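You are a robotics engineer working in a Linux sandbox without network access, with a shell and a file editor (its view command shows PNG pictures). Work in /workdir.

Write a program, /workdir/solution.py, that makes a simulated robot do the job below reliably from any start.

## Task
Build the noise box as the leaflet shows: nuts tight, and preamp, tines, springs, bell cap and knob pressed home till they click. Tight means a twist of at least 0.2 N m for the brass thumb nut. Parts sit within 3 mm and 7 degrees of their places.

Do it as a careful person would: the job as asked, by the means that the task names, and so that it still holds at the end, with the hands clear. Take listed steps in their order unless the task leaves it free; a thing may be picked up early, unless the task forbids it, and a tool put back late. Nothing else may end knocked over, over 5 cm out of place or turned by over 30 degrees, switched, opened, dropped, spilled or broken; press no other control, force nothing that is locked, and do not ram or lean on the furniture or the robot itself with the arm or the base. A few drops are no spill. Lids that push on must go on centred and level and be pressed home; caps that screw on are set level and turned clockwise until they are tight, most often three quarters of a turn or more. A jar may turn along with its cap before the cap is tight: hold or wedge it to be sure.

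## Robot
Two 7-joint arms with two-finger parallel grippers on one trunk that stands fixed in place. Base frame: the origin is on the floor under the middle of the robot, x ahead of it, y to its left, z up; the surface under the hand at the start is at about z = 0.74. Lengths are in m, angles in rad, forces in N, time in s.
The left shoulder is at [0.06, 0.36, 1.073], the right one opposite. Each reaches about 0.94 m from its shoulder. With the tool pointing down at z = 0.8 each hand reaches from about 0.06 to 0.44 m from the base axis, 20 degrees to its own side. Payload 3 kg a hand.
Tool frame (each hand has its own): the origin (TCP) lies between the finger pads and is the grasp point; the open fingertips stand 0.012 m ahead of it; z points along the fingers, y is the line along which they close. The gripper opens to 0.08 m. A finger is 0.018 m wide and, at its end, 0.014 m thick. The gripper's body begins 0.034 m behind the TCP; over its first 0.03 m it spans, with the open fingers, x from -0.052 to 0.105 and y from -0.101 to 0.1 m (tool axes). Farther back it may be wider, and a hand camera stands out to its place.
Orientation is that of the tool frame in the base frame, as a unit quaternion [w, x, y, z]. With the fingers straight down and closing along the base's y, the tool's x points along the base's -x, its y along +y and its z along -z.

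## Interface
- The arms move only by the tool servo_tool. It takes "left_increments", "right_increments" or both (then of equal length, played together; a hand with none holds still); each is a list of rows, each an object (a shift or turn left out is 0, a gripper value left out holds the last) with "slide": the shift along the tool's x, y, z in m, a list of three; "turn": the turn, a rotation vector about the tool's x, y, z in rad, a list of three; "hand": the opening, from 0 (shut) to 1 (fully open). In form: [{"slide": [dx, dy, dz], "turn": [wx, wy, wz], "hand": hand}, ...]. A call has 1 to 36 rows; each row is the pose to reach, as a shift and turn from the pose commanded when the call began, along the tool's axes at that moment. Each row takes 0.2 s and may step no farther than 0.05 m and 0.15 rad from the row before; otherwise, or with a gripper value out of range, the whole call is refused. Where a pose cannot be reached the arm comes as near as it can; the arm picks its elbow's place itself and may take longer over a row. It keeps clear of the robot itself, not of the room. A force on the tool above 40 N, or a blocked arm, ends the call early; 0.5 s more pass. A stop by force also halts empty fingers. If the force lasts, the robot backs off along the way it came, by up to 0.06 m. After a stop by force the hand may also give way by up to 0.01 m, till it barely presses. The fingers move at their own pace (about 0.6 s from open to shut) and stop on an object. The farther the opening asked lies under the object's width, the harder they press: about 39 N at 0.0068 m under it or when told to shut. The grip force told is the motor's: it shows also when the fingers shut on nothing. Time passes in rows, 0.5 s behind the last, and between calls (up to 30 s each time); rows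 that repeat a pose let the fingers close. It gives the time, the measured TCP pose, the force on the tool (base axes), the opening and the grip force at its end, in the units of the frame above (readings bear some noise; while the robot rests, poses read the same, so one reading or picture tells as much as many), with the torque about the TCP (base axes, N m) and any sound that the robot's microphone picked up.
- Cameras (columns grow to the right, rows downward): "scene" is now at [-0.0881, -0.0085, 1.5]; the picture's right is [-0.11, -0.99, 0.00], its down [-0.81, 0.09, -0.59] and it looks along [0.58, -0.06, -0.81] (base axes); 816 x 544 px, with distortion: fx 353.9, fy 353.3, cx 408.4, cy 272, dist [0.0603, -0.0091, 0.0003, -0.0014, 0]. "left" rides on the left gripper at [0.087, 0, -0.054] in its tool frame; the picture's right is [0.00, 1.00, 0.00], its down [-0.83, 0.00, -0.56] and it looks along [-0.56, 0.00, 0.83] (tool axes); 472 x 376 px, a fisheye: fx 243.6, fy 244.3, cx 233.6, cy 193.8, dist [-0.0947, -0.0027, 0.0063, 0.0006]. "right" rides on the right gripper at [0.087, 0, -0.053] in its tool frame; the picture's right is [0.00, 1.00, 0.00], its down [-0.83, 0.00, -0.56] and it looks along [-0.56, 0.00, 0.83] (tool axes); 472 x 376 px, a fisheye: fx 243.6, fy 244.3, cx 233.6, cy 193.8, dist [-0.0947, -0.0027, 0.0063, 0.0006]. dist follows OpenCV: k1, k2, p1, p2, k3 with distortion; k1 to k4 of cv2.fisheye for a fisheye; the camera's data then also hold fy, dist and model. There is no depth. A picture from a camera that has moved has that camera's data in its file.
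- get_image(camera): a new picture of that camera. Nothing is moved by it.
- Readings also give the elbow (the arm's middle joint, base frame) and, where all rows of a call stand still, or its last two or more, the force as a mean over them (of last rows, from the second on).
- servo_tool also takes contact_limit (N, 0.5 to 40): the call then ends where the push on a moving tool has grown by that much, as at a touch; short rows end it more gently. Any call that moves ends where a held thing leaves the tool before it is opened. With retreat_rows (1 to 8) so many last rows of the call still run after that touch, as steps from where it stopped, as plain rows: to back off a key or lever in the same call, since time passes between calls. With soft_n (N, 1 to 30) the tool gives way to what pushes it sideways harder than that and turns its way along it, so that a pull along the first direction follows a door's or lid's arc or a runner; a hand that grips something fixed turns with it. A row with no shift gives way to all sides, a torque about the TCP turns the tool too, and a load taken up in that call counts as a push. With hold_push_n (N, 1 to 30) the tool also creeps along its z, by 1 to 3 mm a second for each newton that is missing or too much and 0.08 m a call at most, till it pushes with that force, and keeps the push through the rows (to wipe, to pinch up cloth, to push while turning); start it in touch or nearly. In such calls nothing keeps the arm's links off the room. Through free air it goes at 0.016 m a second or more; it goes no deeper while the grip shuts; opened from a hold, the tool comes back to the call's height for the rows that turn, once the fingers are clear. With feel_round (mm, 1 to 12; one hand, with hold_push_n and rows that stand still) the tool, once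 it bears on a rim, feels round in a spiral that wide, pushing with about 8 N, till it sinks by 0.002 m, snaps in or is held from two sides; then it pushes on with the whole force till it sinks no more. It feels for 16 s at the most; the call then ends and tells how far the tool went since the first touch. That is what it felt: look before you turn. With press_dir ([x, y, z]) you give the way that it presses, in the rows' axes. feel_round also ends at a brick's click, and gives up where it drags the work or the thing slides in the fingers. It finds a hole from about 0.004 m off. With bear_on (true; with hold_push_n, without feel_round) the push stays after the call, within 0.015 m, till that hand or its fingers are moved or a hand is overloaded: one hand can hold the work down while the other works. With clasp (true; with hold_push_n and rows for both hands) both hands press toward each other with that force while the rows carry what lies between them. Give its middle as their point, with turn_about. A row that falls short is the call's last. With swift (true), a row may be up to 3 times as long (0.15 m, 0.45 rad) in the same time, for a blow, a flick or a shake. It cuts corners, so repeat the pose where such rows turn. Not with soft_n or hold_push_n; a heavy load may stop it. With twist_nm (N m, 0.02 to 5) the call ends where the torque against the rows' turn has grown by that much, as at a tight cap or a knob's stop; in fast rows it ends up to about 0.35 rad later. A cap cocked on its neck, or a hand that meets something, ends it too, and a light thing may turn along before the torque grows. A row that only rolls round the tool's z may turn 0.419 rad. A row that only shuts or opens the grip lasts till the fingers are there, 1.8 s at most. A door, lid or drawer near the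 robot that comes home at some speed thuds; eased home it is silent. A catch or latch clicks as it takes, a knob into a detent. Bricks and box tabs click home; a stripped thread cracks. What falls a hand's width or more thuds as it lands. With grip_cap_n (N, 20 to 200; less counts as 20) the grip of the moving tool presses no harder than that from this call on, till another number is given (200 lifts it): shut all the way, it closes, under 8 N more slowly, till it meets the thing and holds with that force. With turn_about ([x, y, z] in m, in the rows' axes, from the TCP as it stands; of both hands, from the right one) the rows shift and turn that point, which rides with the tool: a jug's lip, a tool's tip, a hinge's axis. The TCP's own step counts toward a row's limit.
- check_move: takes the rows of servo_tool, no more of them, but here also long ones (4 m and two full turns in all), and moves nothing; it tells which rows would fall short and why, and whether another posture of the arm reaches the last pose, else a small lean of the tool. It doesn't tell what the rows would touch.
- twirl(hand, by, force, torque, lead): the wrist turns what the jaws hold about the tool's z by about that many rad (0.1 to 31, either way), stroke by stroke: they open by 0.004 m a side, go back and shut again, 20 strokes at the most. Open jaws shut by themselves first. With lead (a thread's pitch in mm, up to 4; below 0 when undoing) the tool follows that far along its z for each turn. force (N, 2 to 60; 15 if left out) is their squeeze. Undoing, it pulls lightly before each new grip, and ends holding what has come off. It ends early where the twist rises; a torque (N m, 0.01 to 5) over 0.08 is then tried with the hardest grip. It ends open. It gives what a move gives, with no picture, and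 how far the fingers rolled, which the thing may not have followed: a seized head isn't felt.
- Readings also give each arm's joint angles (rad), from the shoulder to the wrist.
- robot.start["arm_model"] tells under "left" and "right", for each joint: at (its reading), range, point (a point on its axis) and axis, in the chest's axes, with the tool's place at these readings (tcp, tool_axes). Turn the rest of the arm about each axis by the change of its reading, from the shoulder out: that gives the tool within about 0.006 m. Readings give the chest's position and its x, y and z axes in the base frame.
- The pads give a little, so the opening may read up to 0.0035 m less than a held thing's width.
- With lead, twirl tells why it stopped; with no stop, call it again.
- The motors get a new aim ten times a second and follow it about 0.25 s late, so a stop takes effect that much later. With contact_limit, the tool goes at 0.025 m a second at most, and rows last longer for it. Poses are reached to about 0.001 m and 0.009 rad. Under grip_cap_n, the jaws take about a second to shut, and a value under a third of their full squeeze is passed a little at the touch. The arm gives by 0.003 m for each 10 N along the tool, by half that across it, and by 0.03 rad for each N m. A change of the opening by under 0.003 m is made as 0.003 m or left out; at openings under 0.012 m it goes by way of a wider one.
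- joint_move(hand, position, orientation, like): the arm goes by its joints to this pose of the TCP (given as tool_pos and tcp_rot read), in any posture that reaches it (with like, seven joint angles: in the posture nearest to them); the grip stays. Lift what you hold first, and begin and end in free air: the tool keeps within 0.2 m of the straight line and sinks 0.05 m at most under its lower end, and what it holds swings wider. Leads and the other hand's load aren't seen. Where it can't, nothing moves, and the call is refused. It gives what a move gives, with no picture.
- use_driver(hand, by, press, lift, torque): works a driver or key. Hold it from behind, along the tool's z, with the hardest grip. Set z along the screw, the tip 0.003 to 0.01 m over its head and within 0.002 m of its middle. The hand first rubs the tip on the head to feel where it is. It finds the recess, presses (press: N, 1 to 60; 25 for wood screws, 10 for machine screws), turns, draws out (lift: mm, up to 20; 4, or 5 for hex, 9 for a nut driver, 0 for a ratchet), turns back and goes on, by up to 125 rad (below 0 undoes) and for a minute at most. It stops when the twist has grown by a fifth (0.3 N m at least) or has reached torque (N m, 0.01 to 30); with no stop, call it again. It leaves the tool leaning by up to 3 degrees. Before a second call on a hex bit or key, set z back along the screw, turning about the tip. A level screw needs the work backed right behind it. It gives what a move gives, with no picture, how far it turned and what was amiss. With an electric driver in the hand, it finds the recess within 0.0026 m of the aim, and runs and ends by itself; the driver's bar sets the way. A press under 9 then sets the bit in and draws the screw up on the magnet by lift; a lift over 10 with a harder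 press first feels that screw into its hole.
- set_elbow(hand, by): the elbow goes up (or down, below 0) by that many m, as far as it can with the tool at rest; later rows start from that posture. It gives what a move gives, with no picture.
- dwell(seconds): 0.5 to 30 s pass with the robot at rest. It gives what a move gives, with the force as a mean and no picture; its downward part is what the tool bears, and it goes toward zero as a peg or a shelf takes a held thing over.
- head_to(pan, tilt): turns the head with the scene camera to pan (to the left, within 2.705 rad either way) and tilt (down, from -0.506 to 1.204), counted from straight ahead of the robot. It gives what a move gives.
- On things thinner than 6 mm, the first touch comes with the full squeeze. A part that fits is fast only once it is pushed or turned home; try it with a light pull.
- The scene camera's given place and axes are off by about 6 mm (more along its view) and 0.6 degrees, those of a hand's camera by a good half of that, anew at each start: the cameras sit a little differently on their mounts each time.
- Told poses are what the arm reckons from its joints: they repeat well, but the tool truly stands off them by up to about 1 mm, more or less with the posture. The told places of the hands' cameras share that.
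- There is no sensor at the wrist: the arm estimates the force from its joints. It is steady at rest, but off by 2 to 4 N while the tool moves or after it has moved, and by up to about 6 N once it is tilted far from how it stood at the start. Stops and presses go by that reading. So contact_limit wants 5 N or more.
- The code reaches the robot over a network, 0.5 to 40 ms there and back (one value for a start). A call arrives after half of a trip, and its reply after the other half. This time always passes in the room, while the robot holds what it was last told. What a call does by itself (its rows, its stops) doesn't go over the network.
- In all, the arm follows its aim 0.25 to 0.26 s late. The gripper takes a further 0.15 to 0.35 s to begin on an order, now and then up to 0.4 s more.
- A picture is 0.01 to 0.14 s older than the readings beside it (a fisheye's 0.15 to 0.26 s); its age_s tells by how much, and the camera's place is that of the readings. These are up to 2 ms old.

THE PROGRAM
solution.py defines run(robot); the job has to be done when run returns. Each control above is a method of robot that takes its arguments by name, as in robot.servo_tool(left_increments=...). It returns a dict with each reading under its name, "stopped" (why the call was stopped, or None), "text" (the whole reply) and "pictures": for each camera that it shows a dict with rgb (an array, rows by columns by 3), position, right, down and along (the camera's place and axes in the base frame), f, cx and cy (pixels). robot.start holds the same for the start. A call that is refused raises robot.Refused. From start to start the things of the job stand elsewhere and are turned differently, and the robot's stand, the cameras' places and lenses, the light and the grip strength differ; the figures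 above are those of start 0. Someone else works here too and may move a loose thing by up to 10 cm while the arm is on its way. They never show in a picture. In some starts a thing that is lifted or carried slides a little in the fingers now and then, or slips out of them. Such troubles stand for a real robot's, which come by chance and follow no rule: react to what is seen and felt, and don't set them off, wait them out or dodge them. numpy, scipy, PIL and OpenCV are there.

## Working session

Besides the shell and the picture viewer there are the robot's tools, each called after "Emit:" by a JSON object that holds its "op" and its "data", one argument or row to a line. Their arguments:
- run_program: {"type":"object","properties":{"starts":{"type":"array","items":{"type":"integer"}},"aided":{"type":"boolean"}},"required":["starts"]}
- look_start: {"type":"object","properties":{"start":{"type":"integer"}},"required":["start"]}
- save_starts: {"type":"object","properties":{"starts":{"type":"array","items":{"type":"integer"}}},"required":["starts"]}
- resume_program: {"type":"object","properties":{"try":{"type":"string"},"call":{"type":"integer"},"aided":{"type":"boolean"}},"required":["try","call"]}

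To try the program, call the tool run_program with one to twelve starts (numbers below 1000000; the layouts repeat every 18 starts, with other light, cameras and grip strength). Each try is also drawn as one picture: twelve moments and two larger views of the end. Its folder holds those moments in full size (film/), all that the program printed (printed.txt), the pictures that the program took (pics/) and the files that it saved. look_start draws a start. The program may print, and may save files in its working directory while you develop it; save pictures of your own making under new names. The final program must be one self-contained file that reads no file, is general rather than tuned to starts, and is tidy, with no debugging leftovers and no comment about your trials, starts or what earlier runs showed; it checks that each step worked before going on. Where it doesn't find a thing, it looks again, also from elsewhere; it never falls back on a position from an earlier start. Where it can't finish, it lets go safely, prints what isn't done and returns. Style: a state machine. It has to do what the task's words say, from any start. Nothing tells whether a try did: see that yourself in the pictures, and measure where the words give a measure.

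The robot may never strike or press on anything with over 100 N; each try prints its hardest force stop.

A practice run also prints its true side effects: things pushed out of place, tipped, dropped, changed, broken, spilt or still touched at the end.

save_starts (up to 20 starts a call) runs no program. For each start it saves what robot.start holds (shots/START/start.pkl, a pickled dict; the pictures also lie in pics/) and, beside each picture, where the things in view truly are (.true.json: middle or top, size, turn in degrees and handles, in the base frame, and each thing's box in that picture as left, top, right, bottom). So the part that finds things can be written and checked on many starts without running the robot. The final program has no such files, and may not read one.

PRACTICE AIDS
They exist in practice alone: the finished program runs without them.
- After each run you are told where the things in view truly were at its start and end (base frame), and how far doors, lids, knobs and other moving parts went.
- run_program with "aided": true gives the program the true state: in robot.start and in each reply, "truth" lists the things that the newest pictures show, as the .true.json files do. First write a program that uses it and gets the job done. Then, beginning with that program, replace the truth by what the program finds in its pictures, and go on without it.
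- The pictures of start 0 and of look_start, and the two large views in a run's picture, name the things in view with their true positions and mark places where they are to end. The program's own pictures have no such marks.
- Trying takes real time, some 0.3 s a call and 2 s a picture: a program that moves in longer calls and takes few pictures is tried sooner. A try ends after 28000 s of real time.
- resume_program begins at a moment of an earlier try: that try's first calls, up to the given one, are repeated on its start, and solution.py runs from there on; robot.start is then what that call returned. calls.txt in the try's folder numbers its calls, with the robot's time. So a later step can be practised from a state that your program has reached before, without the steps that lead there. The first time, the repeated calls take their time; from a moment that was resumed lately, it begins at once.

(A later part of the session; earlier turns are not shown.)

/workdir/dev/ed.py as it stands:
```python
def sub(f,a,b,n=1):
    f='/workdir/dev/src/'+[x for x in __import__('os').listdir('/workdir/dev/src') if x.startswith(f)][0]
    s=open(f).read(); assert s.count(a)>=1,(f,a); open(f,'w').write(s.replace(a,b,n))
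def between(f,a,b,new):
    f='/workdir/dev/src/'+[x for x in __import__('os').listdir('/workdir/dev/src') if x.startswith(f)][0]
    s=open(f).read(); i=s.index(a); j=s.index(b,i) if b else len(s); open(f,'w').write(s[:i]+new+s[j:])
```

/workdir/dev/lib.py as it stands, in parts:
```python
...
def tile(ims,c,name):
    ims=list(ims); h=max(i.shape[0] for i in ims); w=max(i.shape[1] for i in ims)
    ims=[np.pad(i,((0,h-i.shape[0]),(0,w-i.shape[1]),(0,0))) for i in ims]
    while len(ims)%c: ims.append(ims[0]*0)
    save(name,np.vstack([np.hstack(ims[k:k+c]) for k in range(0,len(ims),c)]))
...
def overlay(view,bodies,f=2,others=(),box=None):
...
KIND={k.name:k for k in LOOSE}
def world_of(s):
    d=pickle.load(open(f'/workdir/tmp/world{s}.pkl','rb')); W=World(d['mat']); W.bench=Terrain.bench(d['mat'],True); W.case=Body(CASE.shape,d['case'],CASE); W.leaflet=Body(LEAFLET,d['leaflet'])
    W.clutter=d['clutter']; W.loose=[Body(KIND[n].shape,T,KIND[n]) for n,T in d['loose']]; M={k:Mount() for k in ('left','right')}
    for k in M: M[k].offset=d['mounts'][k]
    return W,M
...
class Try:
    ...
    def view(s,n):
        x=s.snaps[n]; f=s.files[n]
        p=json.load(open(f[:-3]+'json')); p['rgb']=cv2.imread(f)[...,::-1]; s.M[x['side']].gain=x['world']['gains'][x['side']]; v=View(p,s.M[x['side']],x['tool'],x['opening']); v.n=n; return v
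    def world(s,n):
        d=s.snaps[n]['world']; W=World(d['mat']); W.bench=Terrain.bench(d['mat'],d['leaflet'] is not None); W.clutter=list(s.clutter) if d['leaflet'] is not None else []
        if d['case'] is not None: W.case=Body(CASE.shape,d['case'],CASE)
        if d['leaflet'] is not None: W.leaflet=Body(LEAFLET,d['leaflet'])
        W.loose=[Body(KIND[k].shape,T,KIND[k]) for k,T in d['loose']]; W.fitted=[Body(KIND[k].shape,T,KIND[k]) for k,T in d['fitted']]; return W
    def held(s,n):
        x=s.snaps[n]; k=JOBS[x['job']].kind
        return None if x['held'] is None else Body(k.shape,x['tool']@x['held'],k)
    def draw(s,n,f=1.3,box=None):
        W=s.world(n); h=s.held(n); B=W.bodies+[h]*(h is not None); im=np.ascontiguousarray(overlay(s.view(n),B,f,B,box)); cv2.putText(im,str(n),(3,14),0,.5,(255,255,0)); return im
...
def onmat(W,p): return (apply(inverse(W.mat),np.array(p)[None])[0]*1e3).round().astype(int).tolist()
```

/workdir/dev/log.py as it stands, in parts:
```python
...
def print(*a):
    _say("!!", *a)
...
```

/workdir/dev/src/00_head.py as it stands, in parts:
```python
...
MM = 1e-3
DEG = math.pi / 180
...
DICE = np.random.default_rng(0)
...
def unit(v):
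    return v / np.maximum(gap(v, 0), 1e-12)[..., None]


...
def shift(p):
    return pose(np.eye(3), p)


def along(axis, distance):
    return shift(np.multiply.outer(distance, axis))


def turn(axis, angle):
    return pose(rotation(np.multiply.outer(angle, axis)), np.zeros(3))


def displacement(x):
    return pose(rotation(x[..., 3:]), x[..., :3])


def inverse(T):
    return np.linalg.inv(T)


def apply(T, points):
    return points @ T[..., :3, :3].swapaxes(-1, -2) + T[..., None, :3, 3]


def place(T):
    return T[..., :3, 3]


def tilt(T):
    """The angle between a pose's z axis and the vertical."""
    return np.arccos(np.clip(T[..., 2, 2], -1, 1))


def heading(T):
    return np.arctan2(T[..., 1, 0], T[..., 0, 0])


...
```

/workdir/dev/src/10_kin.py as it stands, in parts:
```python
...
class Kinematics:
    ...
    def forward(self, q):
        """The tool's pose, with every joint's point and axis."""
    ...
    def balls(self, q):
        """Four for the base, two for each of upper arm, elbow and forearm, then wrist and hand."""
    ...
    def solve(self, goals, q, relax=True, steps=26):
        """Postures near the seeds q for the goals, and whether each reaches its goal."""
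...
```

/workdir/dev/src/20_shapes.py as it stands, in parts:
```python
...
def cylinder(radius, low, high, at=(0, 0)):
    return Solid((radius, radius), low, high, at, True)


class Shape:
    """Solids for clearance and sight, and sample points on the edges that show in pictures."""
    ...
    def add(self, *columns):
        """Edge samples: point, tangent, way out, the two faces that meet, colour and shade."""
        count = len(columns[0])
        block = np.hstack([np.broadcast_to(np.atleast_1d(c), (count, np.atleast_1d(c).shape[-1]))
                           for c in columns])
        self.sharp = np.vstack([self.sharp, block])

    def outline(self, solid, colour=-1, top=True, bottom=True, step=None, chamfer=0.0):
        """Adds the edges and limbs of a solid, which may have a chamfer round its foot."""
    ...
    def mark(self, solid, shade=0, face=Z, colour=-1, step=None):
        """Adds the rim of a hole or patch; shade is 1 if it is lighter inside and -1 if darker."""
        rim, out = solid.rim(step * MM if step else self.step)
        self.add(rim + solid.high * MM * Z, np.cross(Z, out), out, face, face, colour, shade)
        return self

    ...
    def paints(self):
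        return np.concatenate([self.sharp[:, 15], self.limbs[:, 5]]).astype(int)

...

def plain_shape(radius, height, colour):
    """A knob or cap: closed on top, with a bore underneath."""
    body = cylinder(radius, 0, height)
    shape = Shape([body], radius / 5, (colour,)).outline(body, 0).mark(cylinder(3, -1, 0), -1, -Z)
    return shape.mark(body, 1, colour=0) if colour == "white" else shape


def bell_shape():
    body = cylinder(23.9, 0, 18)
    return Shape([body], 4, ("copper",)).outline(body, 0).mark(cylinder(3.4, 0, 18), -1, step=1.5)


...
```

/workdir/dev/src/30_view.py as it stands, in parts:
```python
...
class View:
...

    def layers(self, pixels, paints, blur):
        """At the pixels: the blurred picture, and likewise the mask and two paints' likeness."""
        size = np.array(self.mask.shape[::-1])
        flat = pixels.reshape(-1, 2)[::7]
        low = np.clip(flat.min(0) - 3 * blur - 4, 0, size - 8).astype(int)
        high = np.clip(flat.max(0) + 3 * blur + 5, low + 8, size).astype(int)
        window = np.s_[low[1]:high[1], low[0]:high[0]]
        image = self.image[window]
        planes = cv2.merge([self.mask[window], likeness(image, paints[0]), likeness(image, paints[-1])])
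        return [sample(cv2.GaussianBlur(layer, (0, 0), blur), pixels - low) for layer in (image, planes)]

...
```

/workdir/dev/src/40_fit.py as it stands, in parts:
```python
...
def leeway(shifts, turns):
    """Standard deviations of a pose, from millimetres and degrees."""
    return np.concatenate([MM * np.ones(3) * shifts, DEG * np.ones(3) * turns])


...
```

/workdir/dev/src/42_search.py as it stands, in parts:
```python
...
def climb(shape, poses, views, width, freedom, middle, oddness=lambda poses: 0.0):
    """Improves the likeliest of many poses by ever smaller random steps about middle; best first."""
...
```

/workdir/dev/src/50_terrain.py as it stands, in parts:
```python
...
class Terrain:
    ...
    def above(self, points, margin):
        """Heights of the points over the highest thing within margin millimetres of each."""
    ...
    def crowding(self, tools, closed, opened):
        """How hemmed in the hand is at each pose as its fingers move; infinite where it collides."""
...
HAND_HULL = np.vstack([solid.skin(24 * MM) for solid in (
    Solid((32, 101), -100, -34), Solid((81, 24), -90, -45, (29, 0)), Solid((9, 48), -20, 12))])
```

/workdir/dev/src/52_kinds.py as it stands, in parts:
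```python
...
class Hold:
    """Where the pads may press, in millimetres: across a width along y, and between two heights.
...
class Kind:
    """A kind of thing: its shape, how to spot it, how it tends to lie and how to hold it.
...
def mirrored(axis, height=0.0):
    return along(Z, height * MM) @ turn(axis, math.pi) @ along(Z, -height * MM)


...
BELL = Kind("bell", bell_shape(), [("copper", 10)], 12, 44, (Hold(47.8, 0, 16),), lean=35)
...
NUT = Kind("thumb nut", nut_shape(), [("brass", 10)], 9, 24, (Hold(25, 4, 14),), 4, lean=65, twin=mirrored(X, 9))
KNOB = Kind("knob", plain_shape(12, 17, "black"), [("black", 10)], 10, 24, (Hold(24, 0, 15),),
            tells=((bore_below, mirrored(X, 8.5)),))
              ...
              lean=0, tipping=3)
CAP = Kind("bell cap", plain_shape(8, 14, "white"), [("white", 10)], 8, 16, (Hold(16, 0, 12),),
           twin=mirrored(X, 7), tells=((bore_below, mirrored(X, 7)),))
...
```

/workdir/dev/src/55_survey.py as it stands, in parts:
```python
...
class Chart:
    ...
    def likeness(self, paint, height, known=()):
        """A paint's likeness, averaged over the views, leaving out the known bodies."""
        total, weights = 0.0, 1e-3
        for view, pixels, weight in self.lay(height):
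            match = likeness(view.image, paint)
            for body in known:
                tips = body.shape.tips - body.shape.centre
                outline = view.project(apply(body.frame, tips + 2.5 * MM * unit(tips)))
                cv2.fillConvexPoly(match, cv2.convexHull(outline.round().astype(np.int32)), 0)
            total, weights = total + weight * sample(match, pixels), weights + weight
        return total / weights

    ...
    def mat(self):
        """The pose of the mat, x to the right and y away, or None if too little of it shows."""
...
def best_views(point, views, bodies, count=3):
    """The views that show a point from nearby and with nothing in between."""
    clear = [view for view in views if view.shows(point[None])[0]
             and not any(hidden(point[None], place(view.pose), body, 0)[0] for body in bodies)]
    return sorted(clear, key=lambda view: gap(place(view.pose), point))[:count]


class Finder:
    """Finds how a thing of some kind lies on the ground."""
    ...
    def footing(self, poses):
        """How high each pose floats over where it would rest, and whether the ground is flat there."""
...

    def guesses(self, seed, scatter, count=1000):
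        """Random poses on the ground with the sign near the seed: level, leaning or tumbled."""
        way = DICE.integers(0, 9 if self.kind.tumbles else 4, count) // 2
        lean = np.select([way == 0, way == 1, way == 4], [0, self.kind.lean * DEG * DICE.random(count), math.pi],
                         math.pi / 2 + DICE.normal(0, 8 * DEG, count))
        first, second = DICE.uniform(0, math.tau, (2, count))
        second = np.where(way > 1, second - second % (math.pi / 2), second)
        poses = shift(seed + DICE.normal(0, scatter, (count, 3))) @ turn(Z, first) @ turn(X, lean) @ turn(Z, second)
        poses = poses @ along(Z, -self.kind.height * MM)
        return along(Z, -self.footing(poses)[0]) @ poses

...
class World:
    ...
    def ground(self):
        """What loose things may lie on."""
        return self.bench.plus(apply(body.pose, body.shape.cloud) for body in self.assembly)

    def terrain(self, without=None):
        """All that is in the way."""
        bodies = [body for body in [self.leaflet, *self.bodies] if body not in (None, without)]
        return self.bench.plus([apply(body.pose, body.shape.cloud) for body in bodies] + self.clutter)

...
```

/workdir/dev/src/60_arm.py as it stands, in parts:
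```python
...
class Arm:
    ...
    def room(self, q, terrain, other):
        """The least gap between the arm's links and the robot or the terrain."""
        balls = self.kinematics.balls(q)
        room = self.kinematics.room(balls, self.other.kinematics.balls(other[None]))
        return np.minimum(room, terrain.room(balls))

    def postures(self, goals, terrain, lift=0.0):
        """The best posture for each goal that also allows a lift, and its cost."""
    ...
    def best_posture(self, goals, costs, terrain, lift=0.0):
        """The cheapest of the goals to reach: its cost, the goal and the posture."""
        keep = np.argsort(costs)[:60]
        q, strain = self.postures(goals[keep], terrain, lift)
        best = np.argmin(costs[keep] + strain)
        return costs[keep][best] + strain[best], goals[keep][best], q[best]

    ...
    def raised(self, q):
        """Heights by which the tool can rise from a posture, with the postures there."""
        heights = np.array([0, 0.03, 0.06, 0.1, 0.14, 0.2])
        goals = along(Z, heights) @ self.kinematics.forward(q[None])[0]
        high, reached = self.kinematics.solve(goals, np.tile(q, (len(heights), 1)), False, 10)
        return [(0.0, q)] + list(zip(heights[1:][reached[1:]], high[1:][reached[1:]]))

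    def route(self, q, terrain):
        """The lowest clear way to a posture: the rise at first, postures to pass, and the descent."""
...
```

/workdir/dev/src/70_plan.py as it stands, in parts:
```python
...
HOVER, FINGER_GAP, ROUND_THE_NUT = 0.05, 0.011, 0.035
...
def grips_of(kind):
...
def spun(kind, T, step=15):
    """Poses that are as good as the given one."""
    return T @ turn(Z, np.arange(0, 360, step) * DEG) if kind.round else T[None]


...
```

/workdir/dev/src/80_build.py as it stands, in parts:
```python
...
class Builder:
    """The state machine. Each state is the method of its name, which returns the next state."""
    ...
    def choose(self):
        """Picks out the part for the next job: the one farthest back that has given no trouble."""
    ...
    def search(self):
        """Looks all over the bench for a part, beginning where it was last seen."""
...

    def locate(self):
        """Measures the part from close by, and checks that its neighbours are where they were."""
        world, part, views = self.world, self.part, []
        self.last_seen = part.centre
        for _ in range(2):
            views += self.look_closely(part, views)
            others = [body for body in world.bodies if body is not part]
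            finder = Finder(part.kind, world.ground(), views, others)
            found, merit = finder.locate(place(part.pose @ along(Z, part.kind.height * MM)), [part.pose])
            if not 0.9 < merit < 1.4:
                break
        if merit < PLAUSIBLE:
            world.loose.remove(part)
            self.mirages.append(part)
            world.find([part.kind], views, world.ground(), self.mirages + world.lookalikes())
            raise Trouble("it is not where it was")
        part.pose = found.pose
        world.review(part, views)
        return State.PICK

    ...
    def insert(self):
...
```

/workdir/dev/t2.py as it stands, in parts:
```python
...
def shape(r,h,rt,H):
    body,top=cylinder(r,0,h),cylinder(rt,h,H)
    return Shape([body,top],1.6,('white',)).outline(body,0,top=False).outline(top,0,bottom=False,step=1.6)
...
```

View /workdir/tmp/a.png

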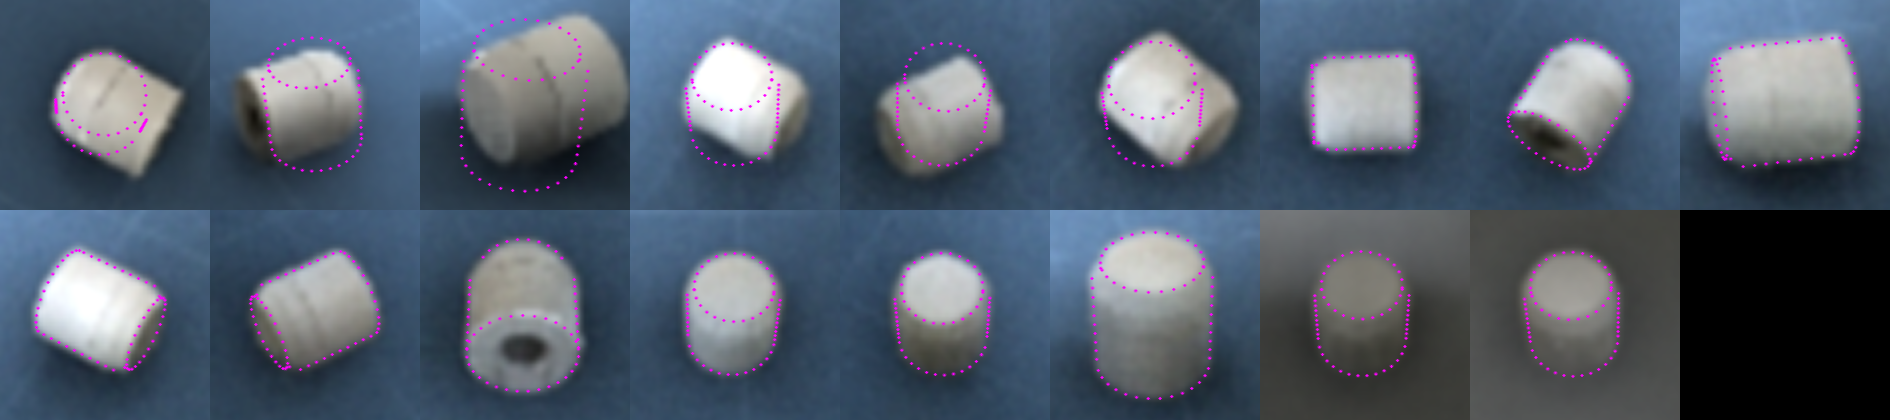

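```bash
cd /workdir/dev; export OMP_NUM_THREADS=1 OPENBLAS_NUM_THREADS=1; grep -B3 "no way to take" ../runs/024_start271/log.txt | head -8 | cut -c1-150; cat > t3.py <<'E'
from lib import *
class R:
    class Refused(Exception): pass
    def __init__(s,st): s.start=st
t=Try('024_start271'); n=max(k for k in t.snaps if k<=542); W=t.world(n); B=Builder(R(t.start)); B.world=W; B.jobs=B.jobs[7:]
for a in B.arms: a.q=a.parking
p=[b for b in W.loose if b.kind is NUT][0]; print(onmat(W,p.centre),tilt(p.pose)/DEG,'leaf',onmat(W,place(W.leaflet.pose)),heading(inverse(W.mat)@W.leaflet.pose)/DEG,'case',onmat(W,place(W.case.pose)))
W2,_=world_of(901); print('offline',onmat(W2,place(W2.leaflet.pose)),heading(inverse(W2.mat)@W2.leaflet.pose)/DEG,[onmat(W2,b.centre) for b in W2.loose if b.kind is NUT])
ter=W.terrain(without=p)
for g in grips_of(NUT):
    T=(spun(NUT,p.pose,5)@g.tools[:,None]).reshape(-1,4,4)
    if tilt(T[0])<120*DEG: continue
    c=ter.crowding(T,g.width,g.width+FINGER_GAP); ok=c<np.inf
    print('lean %.0f'%(180-tilt(T[0])/DEG),ok.sum(),c.min(),[a.postures(T[ok][::3],ter,HOVER)[1].min() for a in B.arms] if ok.any() else '')
ims=[t.draw(k,1.2) for k in list(t.snaps) if n-4<=k<=n]; s=[k for k,x in t.snaps.items() if x['state']=='SURVEY']
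V=best_views(place(W.mat@along(Y,.22)),[t.view(k) for k in s],[],4); ims+=[overlay(v,[W.leaflet],1.2) for v in V]
tile(ims,3,'a.png')
t=Try('024_start270'); n=728; W=t.world(n); B=Builder(R(t.start)); B.world=W; B.jobs=B.jobs[17:]; a=B.arms[1]; B.arms[0].q=B.arms[0].parking; x=t.snaps[n]; a.q=x['q']; a.tool=x['tool']
part=[b for b in W.loose if b.kind is BELL][0]; W.loose.remove(part); held=inverse(along(Z,-.05)@a.tool)@part.pose; a.load=apply(held,BELL.shape.tips); ter=W.terrain()
tools=spun(BELL,B.seat,10)@inverse(held); c=ter.crowding(tools,.0478,.0568); cost,tool,q=a.best_posture(tools,c,ter,HOVER); print('cost',cost,'q',q,'from',a.q)
q=a.kinematics.solve((along(Z,.025)@tool)[None],q[None],False,10)[0][0]
print([h for h,_ in a.raised(a.q)],[h for h,_ in a.raised(q)])
for (h1,q1) in a.raised(a.q):
  for (h2,q2) in a.raised(q)[2:]:
    path=np.linspace(q1,q2,40); pts=apply(a.kinematics.forward(path)[0],np.vstack([HAND_HULL,a.load])); bl=a.kinematics.balls(path)
    print(h1,h2,'hand %.3f self %.3f terr %.3f'%(ter.above(pts,14).min(),a.kinematics.room(bl,a.other.kinematics.balls(a.other.q[None])).min(),ter.room(bl).min()),end=' | ')
  print()
E
python t3.py
```

```text
 220    333     locate thumb nut(-72,206,-2)t0 m2.22 err(0.0,0.5,0.1) t0/0 v [215, 220]
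 220    333   PICK
 220    333     grasp None
 220    333 !! thumb nut, pick: no way to take it
--
 295    473     locate thumb nut(-72,206,-2)t0 m2.20 err(0.2,0.2,0.0) t0/0 v [290, 295]
 295    473   PICK
 295    473     grasp None
[-72, 206, -2] 0.0028400754358807842 leaf [-129, 196, -9] 23.59644311126458 case [1, 46, 1]
offline [20, 286, -9] 10.796266983655244 [[-73, 206, -2], [165, 169, -1], [-261, -167, 2], [-387, -119, 7]]
lean 50 0 inf 
lean 40 0 inf 
lean 30 0 inf 
lean 20 0 inf 
lean 10 0 inf 
lean 0 0 inf 
lean 10 0 inf 
lean 20 0 inf 
lean 30 0 inf 
lean 40 0 inf 
lean 50 0 inf 
lean 60 0 inf 
cost 0.7618851329550925 q [ 1.47   0.353 -0.814  2.623 -0.412  0.09   1.408] from [-0.293  0.093  0.112  2.73   0.03   0.663 -3.087]
[0.0, np.float64(0.03), np.float64(0.06), np.float64(0.1), np.float64(0.14), np.float64(0.2)] [0.0, np.float64(0.03), np.float64(0.06), np.float64(0.1), np.float64(0.14), np.float64(0.2)]
0.0 0.06 hand -0.019 self 0.117 terr 0.062 | 0.0 0.1 hand 0.026 self 0.117 terr 0.031 | 0.0 0.14 hand 0.050 self 0.117 terr 0.006 | 0.0 0.2 hand 0.050 self 0.114 terr -0.013 | 
0.03 0.06 hand -0.019 self 0.115 terr 0.057 | 0.03 0.1 hand 0.026 self 0.115 terr 0.031 | 0.03 0.14 hand 0.065 self 0.115 terr 0.006 | 0.03 0.2 hand 0.080 self 0.114 terr -0.013 | 
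0.06 0.06 hand -0.018 self 0.117 terr 0.059 | 0.06 0.1 hand 0.027 self 0.117 terr 0.031 | 0.06 0.14 hand 0.070 self 0.117 terr 0.006 | 0.06 0.2 hand 0.110 self 0.114 terr -0.013 | 
0.1 0.06 hand -0.017 self 0.122 terr 0.052 | 0.1 0.1 hand 0.027 self 0.117 terr 0.024 | 0.1 0.14 hand 0.074 self 0.115 terr 0.006 | 0.1 0.2 hand 0.129 self 0.111 terr -0.013 | 
0.14 0.06 hand -0.016 self 0.117 terr 0.042 | 0.14 0.1 hand 0.028 self 0.111 terr 0.014 | 0.14 0.14 hand 0.067 self 0.109 terr 0.004 | 0.14 0.2 hand 0.132 self 0.104 terr -0.013 | 
0.2 0.06 hand -0.014 self 0.108 terr 0.031 | 0.2 0.1 hand 0.029 self 0.102 terr 0.003 | 0.2 0.14 hand 0.068 self 0.099 terr -0.005 | 0.2 0.2 hand 0.138 self 0.095 terr -0.019 | 
```

View /workdir/tmp/a.png

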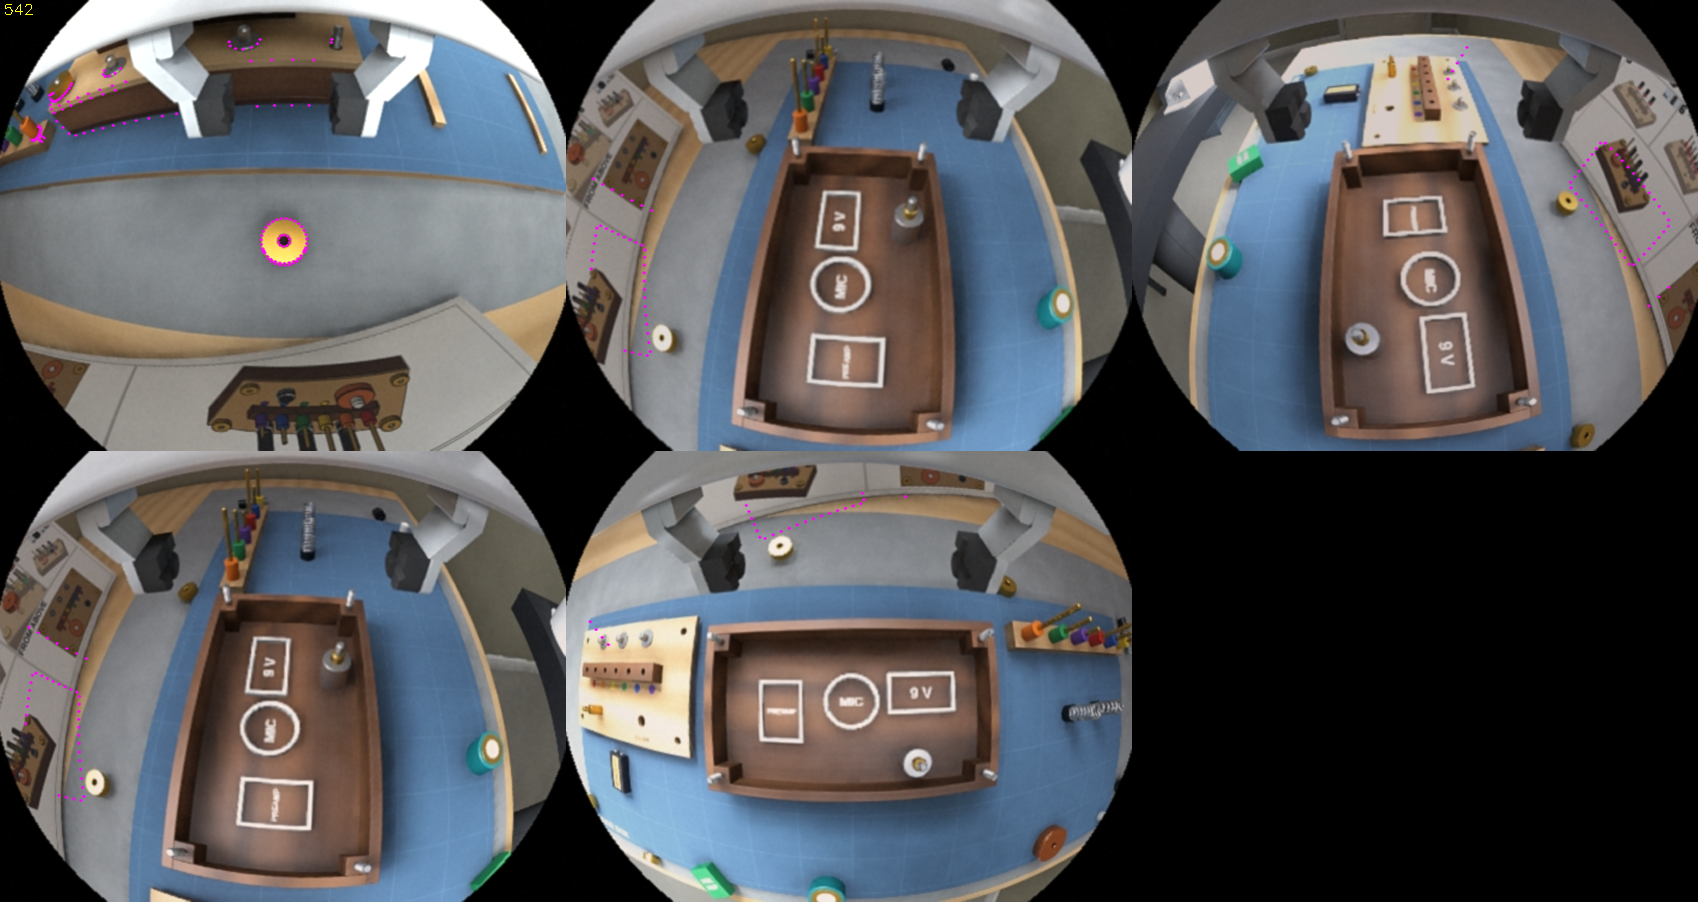

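```bash
cd /workdir/dev; export OMP_NUM_THREADS=1 OPENBLAS_NUM_THREADS=1; sed -n '728,733p' ../runs/024_start270/calls.txt | cut -c1-300; cat > t4.py <<'E'
from lib import *
class R:
    class Refused(Exception): pass
    def __init__(s,st): s.start=st
t=Try('024_start270'); n=728; W=t.world(n); B=Builder(R(t.start)); B.world=W; B.jobs=B.jobs[17:]; a=B.arms[1]; B.arms[0].q=B.arms[0].parking; x=t.snaps[n]; a.q=x['q']; a.tool=x['tool']
part=[b for b in W.loose if b.kind is BELL][0]; W.loose.remove(part); held=inverse(along(Z,-.05)@a.tool)@part.pose; a.load=apply(held,BELL.shape.tips); ter=W.terrain()
a.q=a.kinematics.solve((along(Z,-.02)@a.tool)[None],a.q[None],False)[0][0]
for d in (0,1,2,3):
  h=held@displacement(DICE.normal(size=6)*leeway(.3,.2)*(d>0))
  tools=spun(BELL,B.seat,10)@inverse(h); c=ter.crowding(tools,.0478,.0568); cost,tool,q=a.best_posture(tools,c,ter,HOVER); print('cost',cost,'q',q)
  q=a.kinematics.solve((along(Z,.025)@tool)[None],q[None],False,10)[0][0]
  try: r=a.route(q,ter); print(r[0],len(r[1]),r[2])
  except Trouble as e: print(e)
qs,cs=a.postures(tools,ter,HOVER); print((cs+c).round(1))
for k in np.argsort(cs+c)[:8]:
  q=a.kinematics.solve((along(Z,.025)@tools[k])[None],qs[k][None],False,10)[0][0]
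  try: r=a.route(q,ter); print(k,q,r[0],len(r[1]),r[2])
  except Trouble as e: print(k,q,e,[(h,round(float(a.room(p[None],ter,a.other.q)[0]),3)) for h,p in a.raised(q)])
E
python t4.py
```

```text
728 1152.5 s get_image
729 1153.3 s servo_tool
730 1155.2 s servo_tool
731 1156.8 s servo_tool
732 1158.1 s servo_tool
733 1160.3 s servo_tool
cost 0.7616292613439106 q [ 1.47   0.353 -0.814  2.623 -0.412  0.09   1.408]
0.0 1 0.14
cost 0.6653958265081785 q [ 1.235  0.324 -0.65   2.682 -0.414 -0.134  0.826]
0.0 1 0.14
cost 0.6750009380838118 q [ 1.234  0.321 -0.642  2.689 -0.375 -0.137  0.791]
0.0 1 0.14
cost 0.6606373774124172 q [ 1.187  0.312 -0.482  2.699  0.157 -0.143  0.355]
the right arm finds no way
[inf inf inf inf inf inf inf inf inf inf inf inf inf inf inf inf inf inf inf inf inf inf inf inf 1.4 1.  0.8 0.8 1.  0.7 inf inf inf inf inf inf]
29 [ 1.39   0.242 -0.682  2.715  0.185 -0.07   0.326] the right arm finds no way [(0.0, 0.121), (np.float64(0.03), 0.117), (np.float64(0.06), 0.115)]
26 [ 1.762  0.348 -1.035  2.654 -0.031  0.131  1.102] 0.14 1 0.1
27 [ 1.451  0.244 -0.854  2.648 -0.594  0.087  1.339] 0.0 1 0.14
28 [ 1.239  0.218 -0.702  2.644 -0.794  0.035  1.303] 0.0 1 0.14
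25 [ 1.768  0.351 -1.044  2.621 -0.108  0.219  1.34 ] 0.0 2 0.1
24 [ 1.84   0.408 -1.081  2.585  0.046  0.307  1.401] the right arm finds no way [(0.0, 0.144), (np.float64(0.03), 0.142), (np.float64(0.06), 0.139), (np.float64(0.1), 0.134)]
0 [ 0.353  0.173  0.281  2.583  0.933  0.26  -1.722] 0.03 1 0.14
1 [ 0.385  0.173  0.218  2.563  0.862  0.346 -1.841] 0.03 1 0.14
```

```bash
cd /workdir/runs; grep -A14 "TIGHTEN" 024_start280/log.txt | cut -c1-175 | head -34; python3 - <<'E'
import re,glob,ast
for f in sorted(glob.glob('024_*/log.txt')):
    L=[l for l in open(f) if '    nuts [' in l]; out=[]
    for a,b in zip(L[::2],L[1::2]):
        A=ast.literal_eval(a[a.index('['):]); B=ast.literal_eval(b[b.index('['):])
        y0=[y for z,y in A if z>0.805]; prev=[y for z,y in A if z<0.805]
        y1=[y for z,y in B if all(abs((y-p+180)%360-180)>2.5 for p in prev)]
        out.append('%s(%ds)'%([round((y-y0[0]+180)%360-180) for y in y1] if y0 else '?',int(b.split()[1])-int(a.split()[1])))
    print(f[9:12],*out)
E
```

```text
 219    320   TIGHTEN
 219    320     sweep right 4.9
 223    328     track (0.83) d(-0.4,0.1,0.2) r(-0.0,-0.0,-0.1) 
 241    392      . servo_tool right {'twist_nm': 0.25} z0.8109 F(-0,0,-1) o23.9 stopped in row 3 (right hand): the torque grew by the amount asked; th  
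 243    396      . servo_tool right {'twist_nm': 0.25} z0.8108 F(-1,-0,-0) o23.8 stopped in row 7 (right hand): the torque grew by the amount asked; th  
 249    403     track (0.79) d(-0.5,0.1,0.1) r(0.0,0.0,-0.1) 
 249    403     refine (0.61) d(-0.5,0.2,0.5) r(0.1,-0.9,0.0) 
 249    403     nuts [(0.802, -89.0)]
 249    403 == 5 thumb nut
 249    403   LOCATE
 257    413     locate thumb nut(-110,-154,7)t0 m2.08 err(-0.2,0.6,0.1) t0/0 v [253, 257]
 257    413   PICK
 257    413     grasp right c0.7 w25 lean 10/10 at(0,0,18) 
 262    421     refine (0.82) d(0.1,0.5,-0.0) r(-0.0,0.0,0.0) 
 266    426   CARRY
--
 278    441   TIGHTEN
 278    441     sweep right 1.0
 283    447     track (0.89) d(0.9,0.4,0.1) r(-0.0,-0.0,-0.1) 
 363    585      . servo_tool right {'twist_nm': 0.25} z0.8110 F(-1,-0,-0) o23.6 stopped in row 3 (right hand): the torque grew by the amount asked; th  
 365    588      . servo_tool right {'twist_nm': 0.25} z0.8112 F(0,-1,-0) o23.8 stopped in row 4 (right hand): the torque grew by the amount asked; th  
 371    594     track (0.90) d(0.3,-1.1,0.0) r(0.0,0.0,0.2) 
 371    594     refine (0.49) d(-0.2,0.2,-0.2) r(0.5,-0.1,-0.0) 
 371    594     nuts [(0.802, -89.0), (0.802, 120.0)]
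 371    594 == 6 thumb nut
 371    594   LOCATE
 378    605     locate thumb nut(154,-172,-0)t16 m2.31 err(0.1,1.0,0.1) t16/16 v [375, 378]
 378    605   PICK
 378    605     grasp right c1.1 w25 lean 4/20 at(-1,-3,16) 
 382    612     refine (0.69) d(0.2,0.1,-0.0) r(-0.4,0.2,-0.1) 
 386    617   CARRY
--
 412    648   TIGHTEN
 412    648     sweep right 4.9
270 [-31](83s) [-31](120s) [-33](79s) [-33](84s)
271 [-30](82s) [-29](153s) [-32](86s)
272 [-27](83s) [-24](150s) [-27](78s) [-27](83s)
274
276 [-27](79s) [-27](128s) [-28](81s) [-28](82s)
278 [-29](81s) [-27](151s) [-29](82s) [-30](78s)
279 [-29](82s) [-25](154s) [-30](85s) [-28](81s)
280 [-33](83s) [-31](153s) [-34](85s) [-32](83s)
283 [-34](78s) [-32](161s) [-33](82s) [-35](84s)
```

View /workdir/runs/024_start280/film.png

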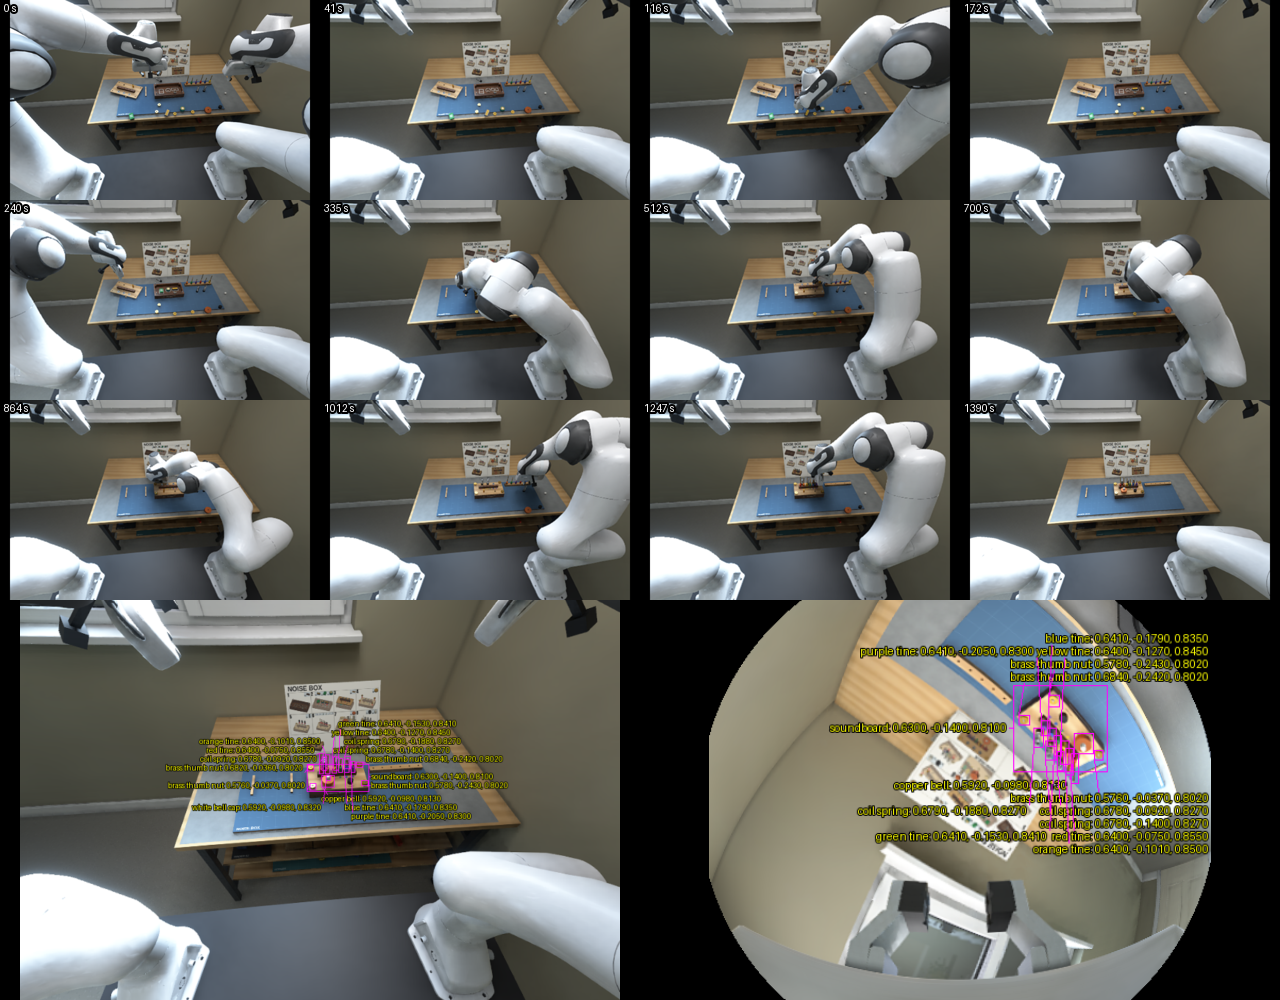

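```bash
cd /workdir; python - <<'E'
import sys; sys.path.insert(0,'dev')
from ed import *
between('20','def plain_shape(','def bell_shape','''def knob_shape():
    body = cylinder(12, 0, 17)
    return Shape([body], 2.4, ("black",)).outline(body, 0).mark(cylinder(3, -1, 0), -1, -Z)


def cap_shape():
    body, top = cylinder(7.95, 0, 16), cylinder(6.7, 16, 17.5)
    shape = Shape([body, top], 1.6, ("white",)).outline(body, 0, top=False)
    for solid in (body, top):
        rim, out = solid.rim(shape.step)
        bevel, beyond = unit(out + Z), out if solid is body else Z
        shape.add(rim + solid.high * MM * Z, np.cross(Z, out), bevel + beyond, bevel, beyond, 0, 0)
    return shape.mark(cylinder(3.2, -1, 0), -1, -Z)


''')
sub('52','plain_shape(12, 17, "black")','knob_shape()')
between('52','CAP = Kind(','LOOSE =','''CAP = Kind("bell cap", cap_shape(), [("white", 10)], 9, 16, (Hold(16, 0, 15),),
           twin=mirrored(X, 8.75), tells=((bore_below, mirrored(X, 8.75)),))
''')
between('55','    def guesses(self','    def locate(self','''    def guesses(self, seed, scatter, lying, count=600):
        """Random poses on the ground with the sign near the seed: lying, or else level, leaning or upside down."""
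        first, second = DICE.uniform(0, math.tau, (2, count))
        if lying:
            lean, second = math.pi / 2 + DICE.normal(0, 8 * DEG, count), second - second % (math.pi / 2)
        else:
            way = DICE.integers(0, 4 + self.kind.tumbles, count) // 2
            lean = np.choose(way, [0, self.kind.lean * DEG * DICE.random(count), math.pi])
        poses = shift(seed + DICE.normal(0, scatter, (count, 3))) @ turn(Z, first) @ turn(X, lean) @ turn(Z, second)
        poses = poses @ along(Z, -self.kind.height * MM)
        return along(Z, -self.footing(poses)[0]) @ poses

    def likely_poses(self, seed):
        width = 2.0 * MM + 0.05 * self.shape.radius
        spin = width / self.shape.radius / DEG
        sway = min(spin, self.kind.lean + 90 * self.kind.tumbles)
        freedom = leeway([width / MM, width / MM, min(width / MM, 2.5)], [sway, sway, spin]) * 0.8
        return [climb(self.shape, self.guesses(seed, 1.2 * width, lying), self.views, width, freedom,
                      shift(self.shape.centre), self.oddness)[0] for lying in (False, self.kind.tumbles)]

''')
E
cd runs; cat 024*/log.txt 019*/log.txt | grep "    locate" | python3 -c "
import sys,re,collections
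D=collections.defaultdict(list)
for l in sys.stdin:
    m=re.search(r'locate ([a-z ]+)\(.*? m([\d.-]+) (err\(([^)]*)\))?',l)
    k=m.group(1); e=m.group(4)
    if e and max(abs(float(x)) for x in e.split(','))>8: continue
    D[k].append(float(m.group(2)))
for k,v in D.items(): v=sorted(v); print(k,len(v),v[:4],'med',v[len(v)//2])
"
```

```text
battery 9 [1.77, 1.79, 1.87, 2.01] med 2.02
preamp 8 [1.97, 1.99, 2.04, 2.08] med 2.09
microphone puck 8 [1.57, 1.61, 1.69, 1.84] med 1.92
soundboard 16 [1.87, 1.91, 1.99, 2.02] med 2.07
thumb nut 67 [1.6, 1.73, 1.83, 1.96] med 2.14
spring 43 [1.25, 1.27, 1.27, 1.28] med 1.67
red tine 16 [2.01, 2.05, 2.06, 2.07] med 2.16
orange tine 16 [2.06, 2.07, 2.08, 2.1] med 2.15
yellow tine 16 [1.81, 1.97, 2.01, 2.03] med 2.07
green tine 16 [2.09, 2.13, 2.13, 2.13] med 2.16
blue tine 16 [1.99, 1.99, 2.0, 2.01] med 2.05
purple tine 16 [1.97, 1.99, 2.0, 2.01] med 2.06
bell 19 [1.9, 1.95, 2.06, 2.07] med 2.2
knob 17 [1.53, 1.65, 1.66, 1.66] med 1.73
bell cap 368 [0.14, 0.31, 0.35, 0.36] med 1.13
```

```bash
cd /workdir/dev; export OMP_NUM_THREADS=1 OPENBLAS_NUM_THREADS=1; cat > t_loc.py <<'E'
from lib import *
# re-runs LOCATE for one kind on recorded tries:  t_loc.py kind try...
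import re
k=KIND[sys.argv[1]]; ims=[]
for name in sys.argv[2:]:
    t=Try(name); seen=0; out=[]
    for l in open(t.dir+'/log.txt'):
        m=re.search(r'locate '+k.name+r'\((-?\d+),(-?\d+),(-?\d+)\)t(\d+) m([\d.]+).* v \[(\d+), (\d+)\]',l)
        if not m or float(m.group(5))<1.05 or int(m.group(6))>int(m.group(7)) or seen>=5: continue
        ns=[int(m.group(6)),int(m.group(7))]
        if not all(n in t.files for n in ns): continue
        seen+=1; W=t.world(ns[1]); V=[t.view(n) for n in ns]; P=t.snaps[ns[1]]['part']; others=[b for b in W.bodies if b.kind is not k]
        b,mer=Finder(k,W.ground(),V,others).locate(place(P@along(Z,k.height*MM)),[P]); out.append('%s t%s m%s -> t%.0f m%.2f'%(ns[0],m.group(4),m.group(5),tilt(b.pose)/DEG,mer))
        im=np.vstack([overlay(v,[b],3.5,box=(b.centre,62)) for v in V]).copy(); cv2.putText(im,'%s %.0f %.2f'%(name[-3:],tilt(b.pose)/DEG,mer),(1,12),0,.42,(255,255,0)); ims.append(im)
    print(name,' | '.join(out),flush=True)
tile(ims,14,'a.png')
E
python t_loc.py "bell cap" 024_start27{1,2,6,8,9} 024_start28{0,3} $(cd ../runs; ls -d 019*)
```

```text
024_start271 889 t0 m1.89 -> t0 m1.72
024_start272 922 t180 m2.02 -> t179 m1.72 | 942 t0 m1.79 -> t89 m1.81 | 958 t0 m1.69 -> t90 m1.69 | 974 t0 m1.80 -> t87 m1.62 | 990 t0 m1.77 -> t89 m1.64
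024_start276 864 t0 m1.41 -> t0 m1.29 | 883 t0 m1.25 -> t0 m1.17
024_start278 885 t0 m1.32 -> t0 m1.19 | 907 t0 m1.27 -> t85 m0.41 | 907 t0 m1.05 -> t87 m0.42 | 907 t0 m1.06 -> t85 m0.41
024_start279 923 t0 m2.14 -> t0 m1.88
024_start280 864 t0 m1.19 -> t0 m1.13
024_start283 871 t156 m1.73 -> t158 m1.43 | 891 t0 m1.62 -> t88 m1.78 | 907 t92 m2.01 -> t88 m1.81 | 928 t180 m2.19 -> t178 m1.88 | 947 t0 m1.64 -> t91 m1.88
019_start253 514 t0 m1.55 -> t0 m1.46 | 578 t0 m2.01 -> t0 m1.70
019_start254 519 t0 m1.66 -> t178 m1.65 | 533 t179 m1.68 -> t178 m1.73
019_start255 578 t0 m1.94 -> t0 m1.71
019_start257 518 t0 m2.06 -> t0 m1.82
019_start259 509 t0 m1.73 -> t0 m1.62
019_start263 521 t0 m1.79 -> t0 m1.54 | 528 t0 m1.78 -> t0 m1.54 | 535 t0 m1.84 -> t0 m1.62 | 542 t0 m1.68 -> t0 m1.50 | 549 t0 m1.86 -> t0 m1.60
019_start264 552 t0 m1.46 -> t0 m1.30
019_start265 509 t17 m1.27 -> t73 m1.24 | 539 t91 m1.17 -> t91 m1.11 | 577 t97 m1.24 -> t0 m0.49 | 577 t94 m1.27 -> t90 m0.52 | 585 t86 m1.30 -> t84 m1.14
```

View /workdir/tmp/a.png

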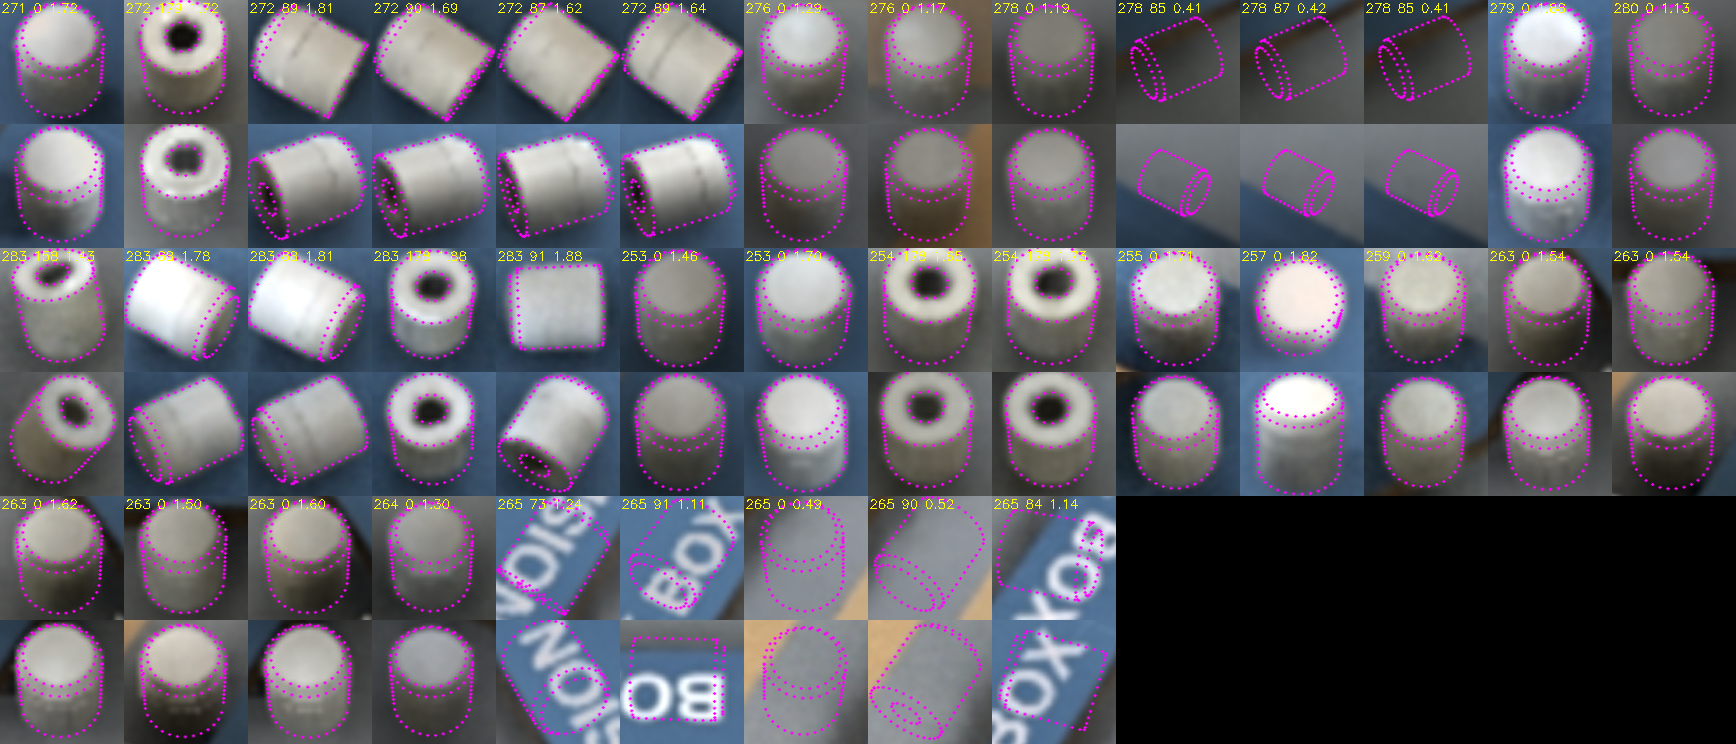

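```bash
cd /workdir; python - <<'E'
import sys; sys.path.insert(0,'dev')
from ed import *
between('20','    shape = Shape([body, top], 1.6','    return shape.mark(cylinder(3.2','''    shape = Shape([body, top], 1.6, ("white",)).outline(body, 0, top=False).outline(top, 0, bottom=False)
''')
sub('20','body, top = cylinder(7.95, 0, 16), cylinder(6.7, 16, 17.5)','body, top = cylinder(7.95, 0, 16), cylinder(6.9, 17.3, 17.5)')
sub('30','''    def layers(self, pixels, paints, blur):''','''    def image_for(self, paint):
        return self.unshaded if paint == "white" else self.image

    @functools.cached_property
    def unshaded(self):
        """The picture with wide shadows lightened."""
        light = cv2.medianBlur(self.image[::4, ::4].max(2).clip(1, 255).astype(np.uint8), 25)
        gain = cv2.GaussianBlur((150 / light).clip(1, 2).astype(np.float32), (0, 0), 3)
        return self.image * cv2.resize(gain, self.mask.shape[::-1])[..., None]

    def layers(self, pixels, paints, blur):''')
sub('30','image = self.image[window]','image = self.image_for(paints[0])[window]')
sub('55','match = likeness(view.image, paint)','match = likeness(view.image_for(paint), paint)')
E
cd dev; export OMP_NUM_THREADS=1 OPENBLAS_NUM_THREADS=1; python t_loc.py "bell cap" 024_start27{1,2,6,8,9} 024_start28{0,3} $(cd ../runs; ls -d 019*)
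```

```text
024_start271 889 t0 m1.89 -> t0 m2.06
024_start272 922 t180 m2.02 -> t179 m1.93 | 942 t0 m1.79 -> t91 m2.05 | 958 t0 m1.69 -> t90 m1.95 | 974 t0 m1.80 -> t87 m1.89 | 990 t0 m1.77 -> t88 m1.90
024_start276 864 t0 m1.41 -> t0 m1.73 | 883 t0 m1.25 -> t0 m1.61
024_start278 885 t0 m1.32 -> t0 m1.90 | 907 t0 m1.27 -> t54 m0.51 | 907 t0 m1.05 -> t52 m0.51 | 907 t0 m1.06 -> t85 m0.52
024_start279 923 t0 m2.14 -> t0 m2.15
024_start280 864 t0 m1.19 -> t0 m1.70
024_start283 871 t156 m1.73 -> t158 m1.80 | 891 t0 m1.62 -> t88 m2.09 | 907 t92 m2.01 -> t89 m2.14 | 928 t180 m2.19 -> t179 m2.12 | 947 t0 m1.64 -> t92 m2.17
019_start253 514 t0 m1.55 -> t0 m2.08 | 578 t0 m2.01 -> t0 m2.03
019_start254 519 t0 m1.66 -> t179 m1.96 | 533 t179 m1.68 -> t178 m2.00
019_start255 578 t0 m1.94 -> t0 m2.12
019_start257 518 t0 m2.06 -> t0 m2.04
019_start259 509 t0 m1.73 -> t0 m2.10
019_start263 521 t0 m1.79 -> t0 m1.96 | 528 t0 m1.78 -> t0 m1.89 | 535 t0 m1.84 -> t0 m2.01 | 542 t0 m1.68 -> t0 m1.87 | 549 t0 m1.86 -> t0 m2.09
019_start264 552 t0 m1.46 -> t0 m1.88
019_start265 509 t17 m1.27 -> t20 m1.35 | 539 t91 m1.17 -> t83 m1.05 | 577 t97 m1.24 -> t89 m0.77 | 577 t94 m1.27 -> t0 m0.76 | 585 t86 m1.30 -> t35 m1.16
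```

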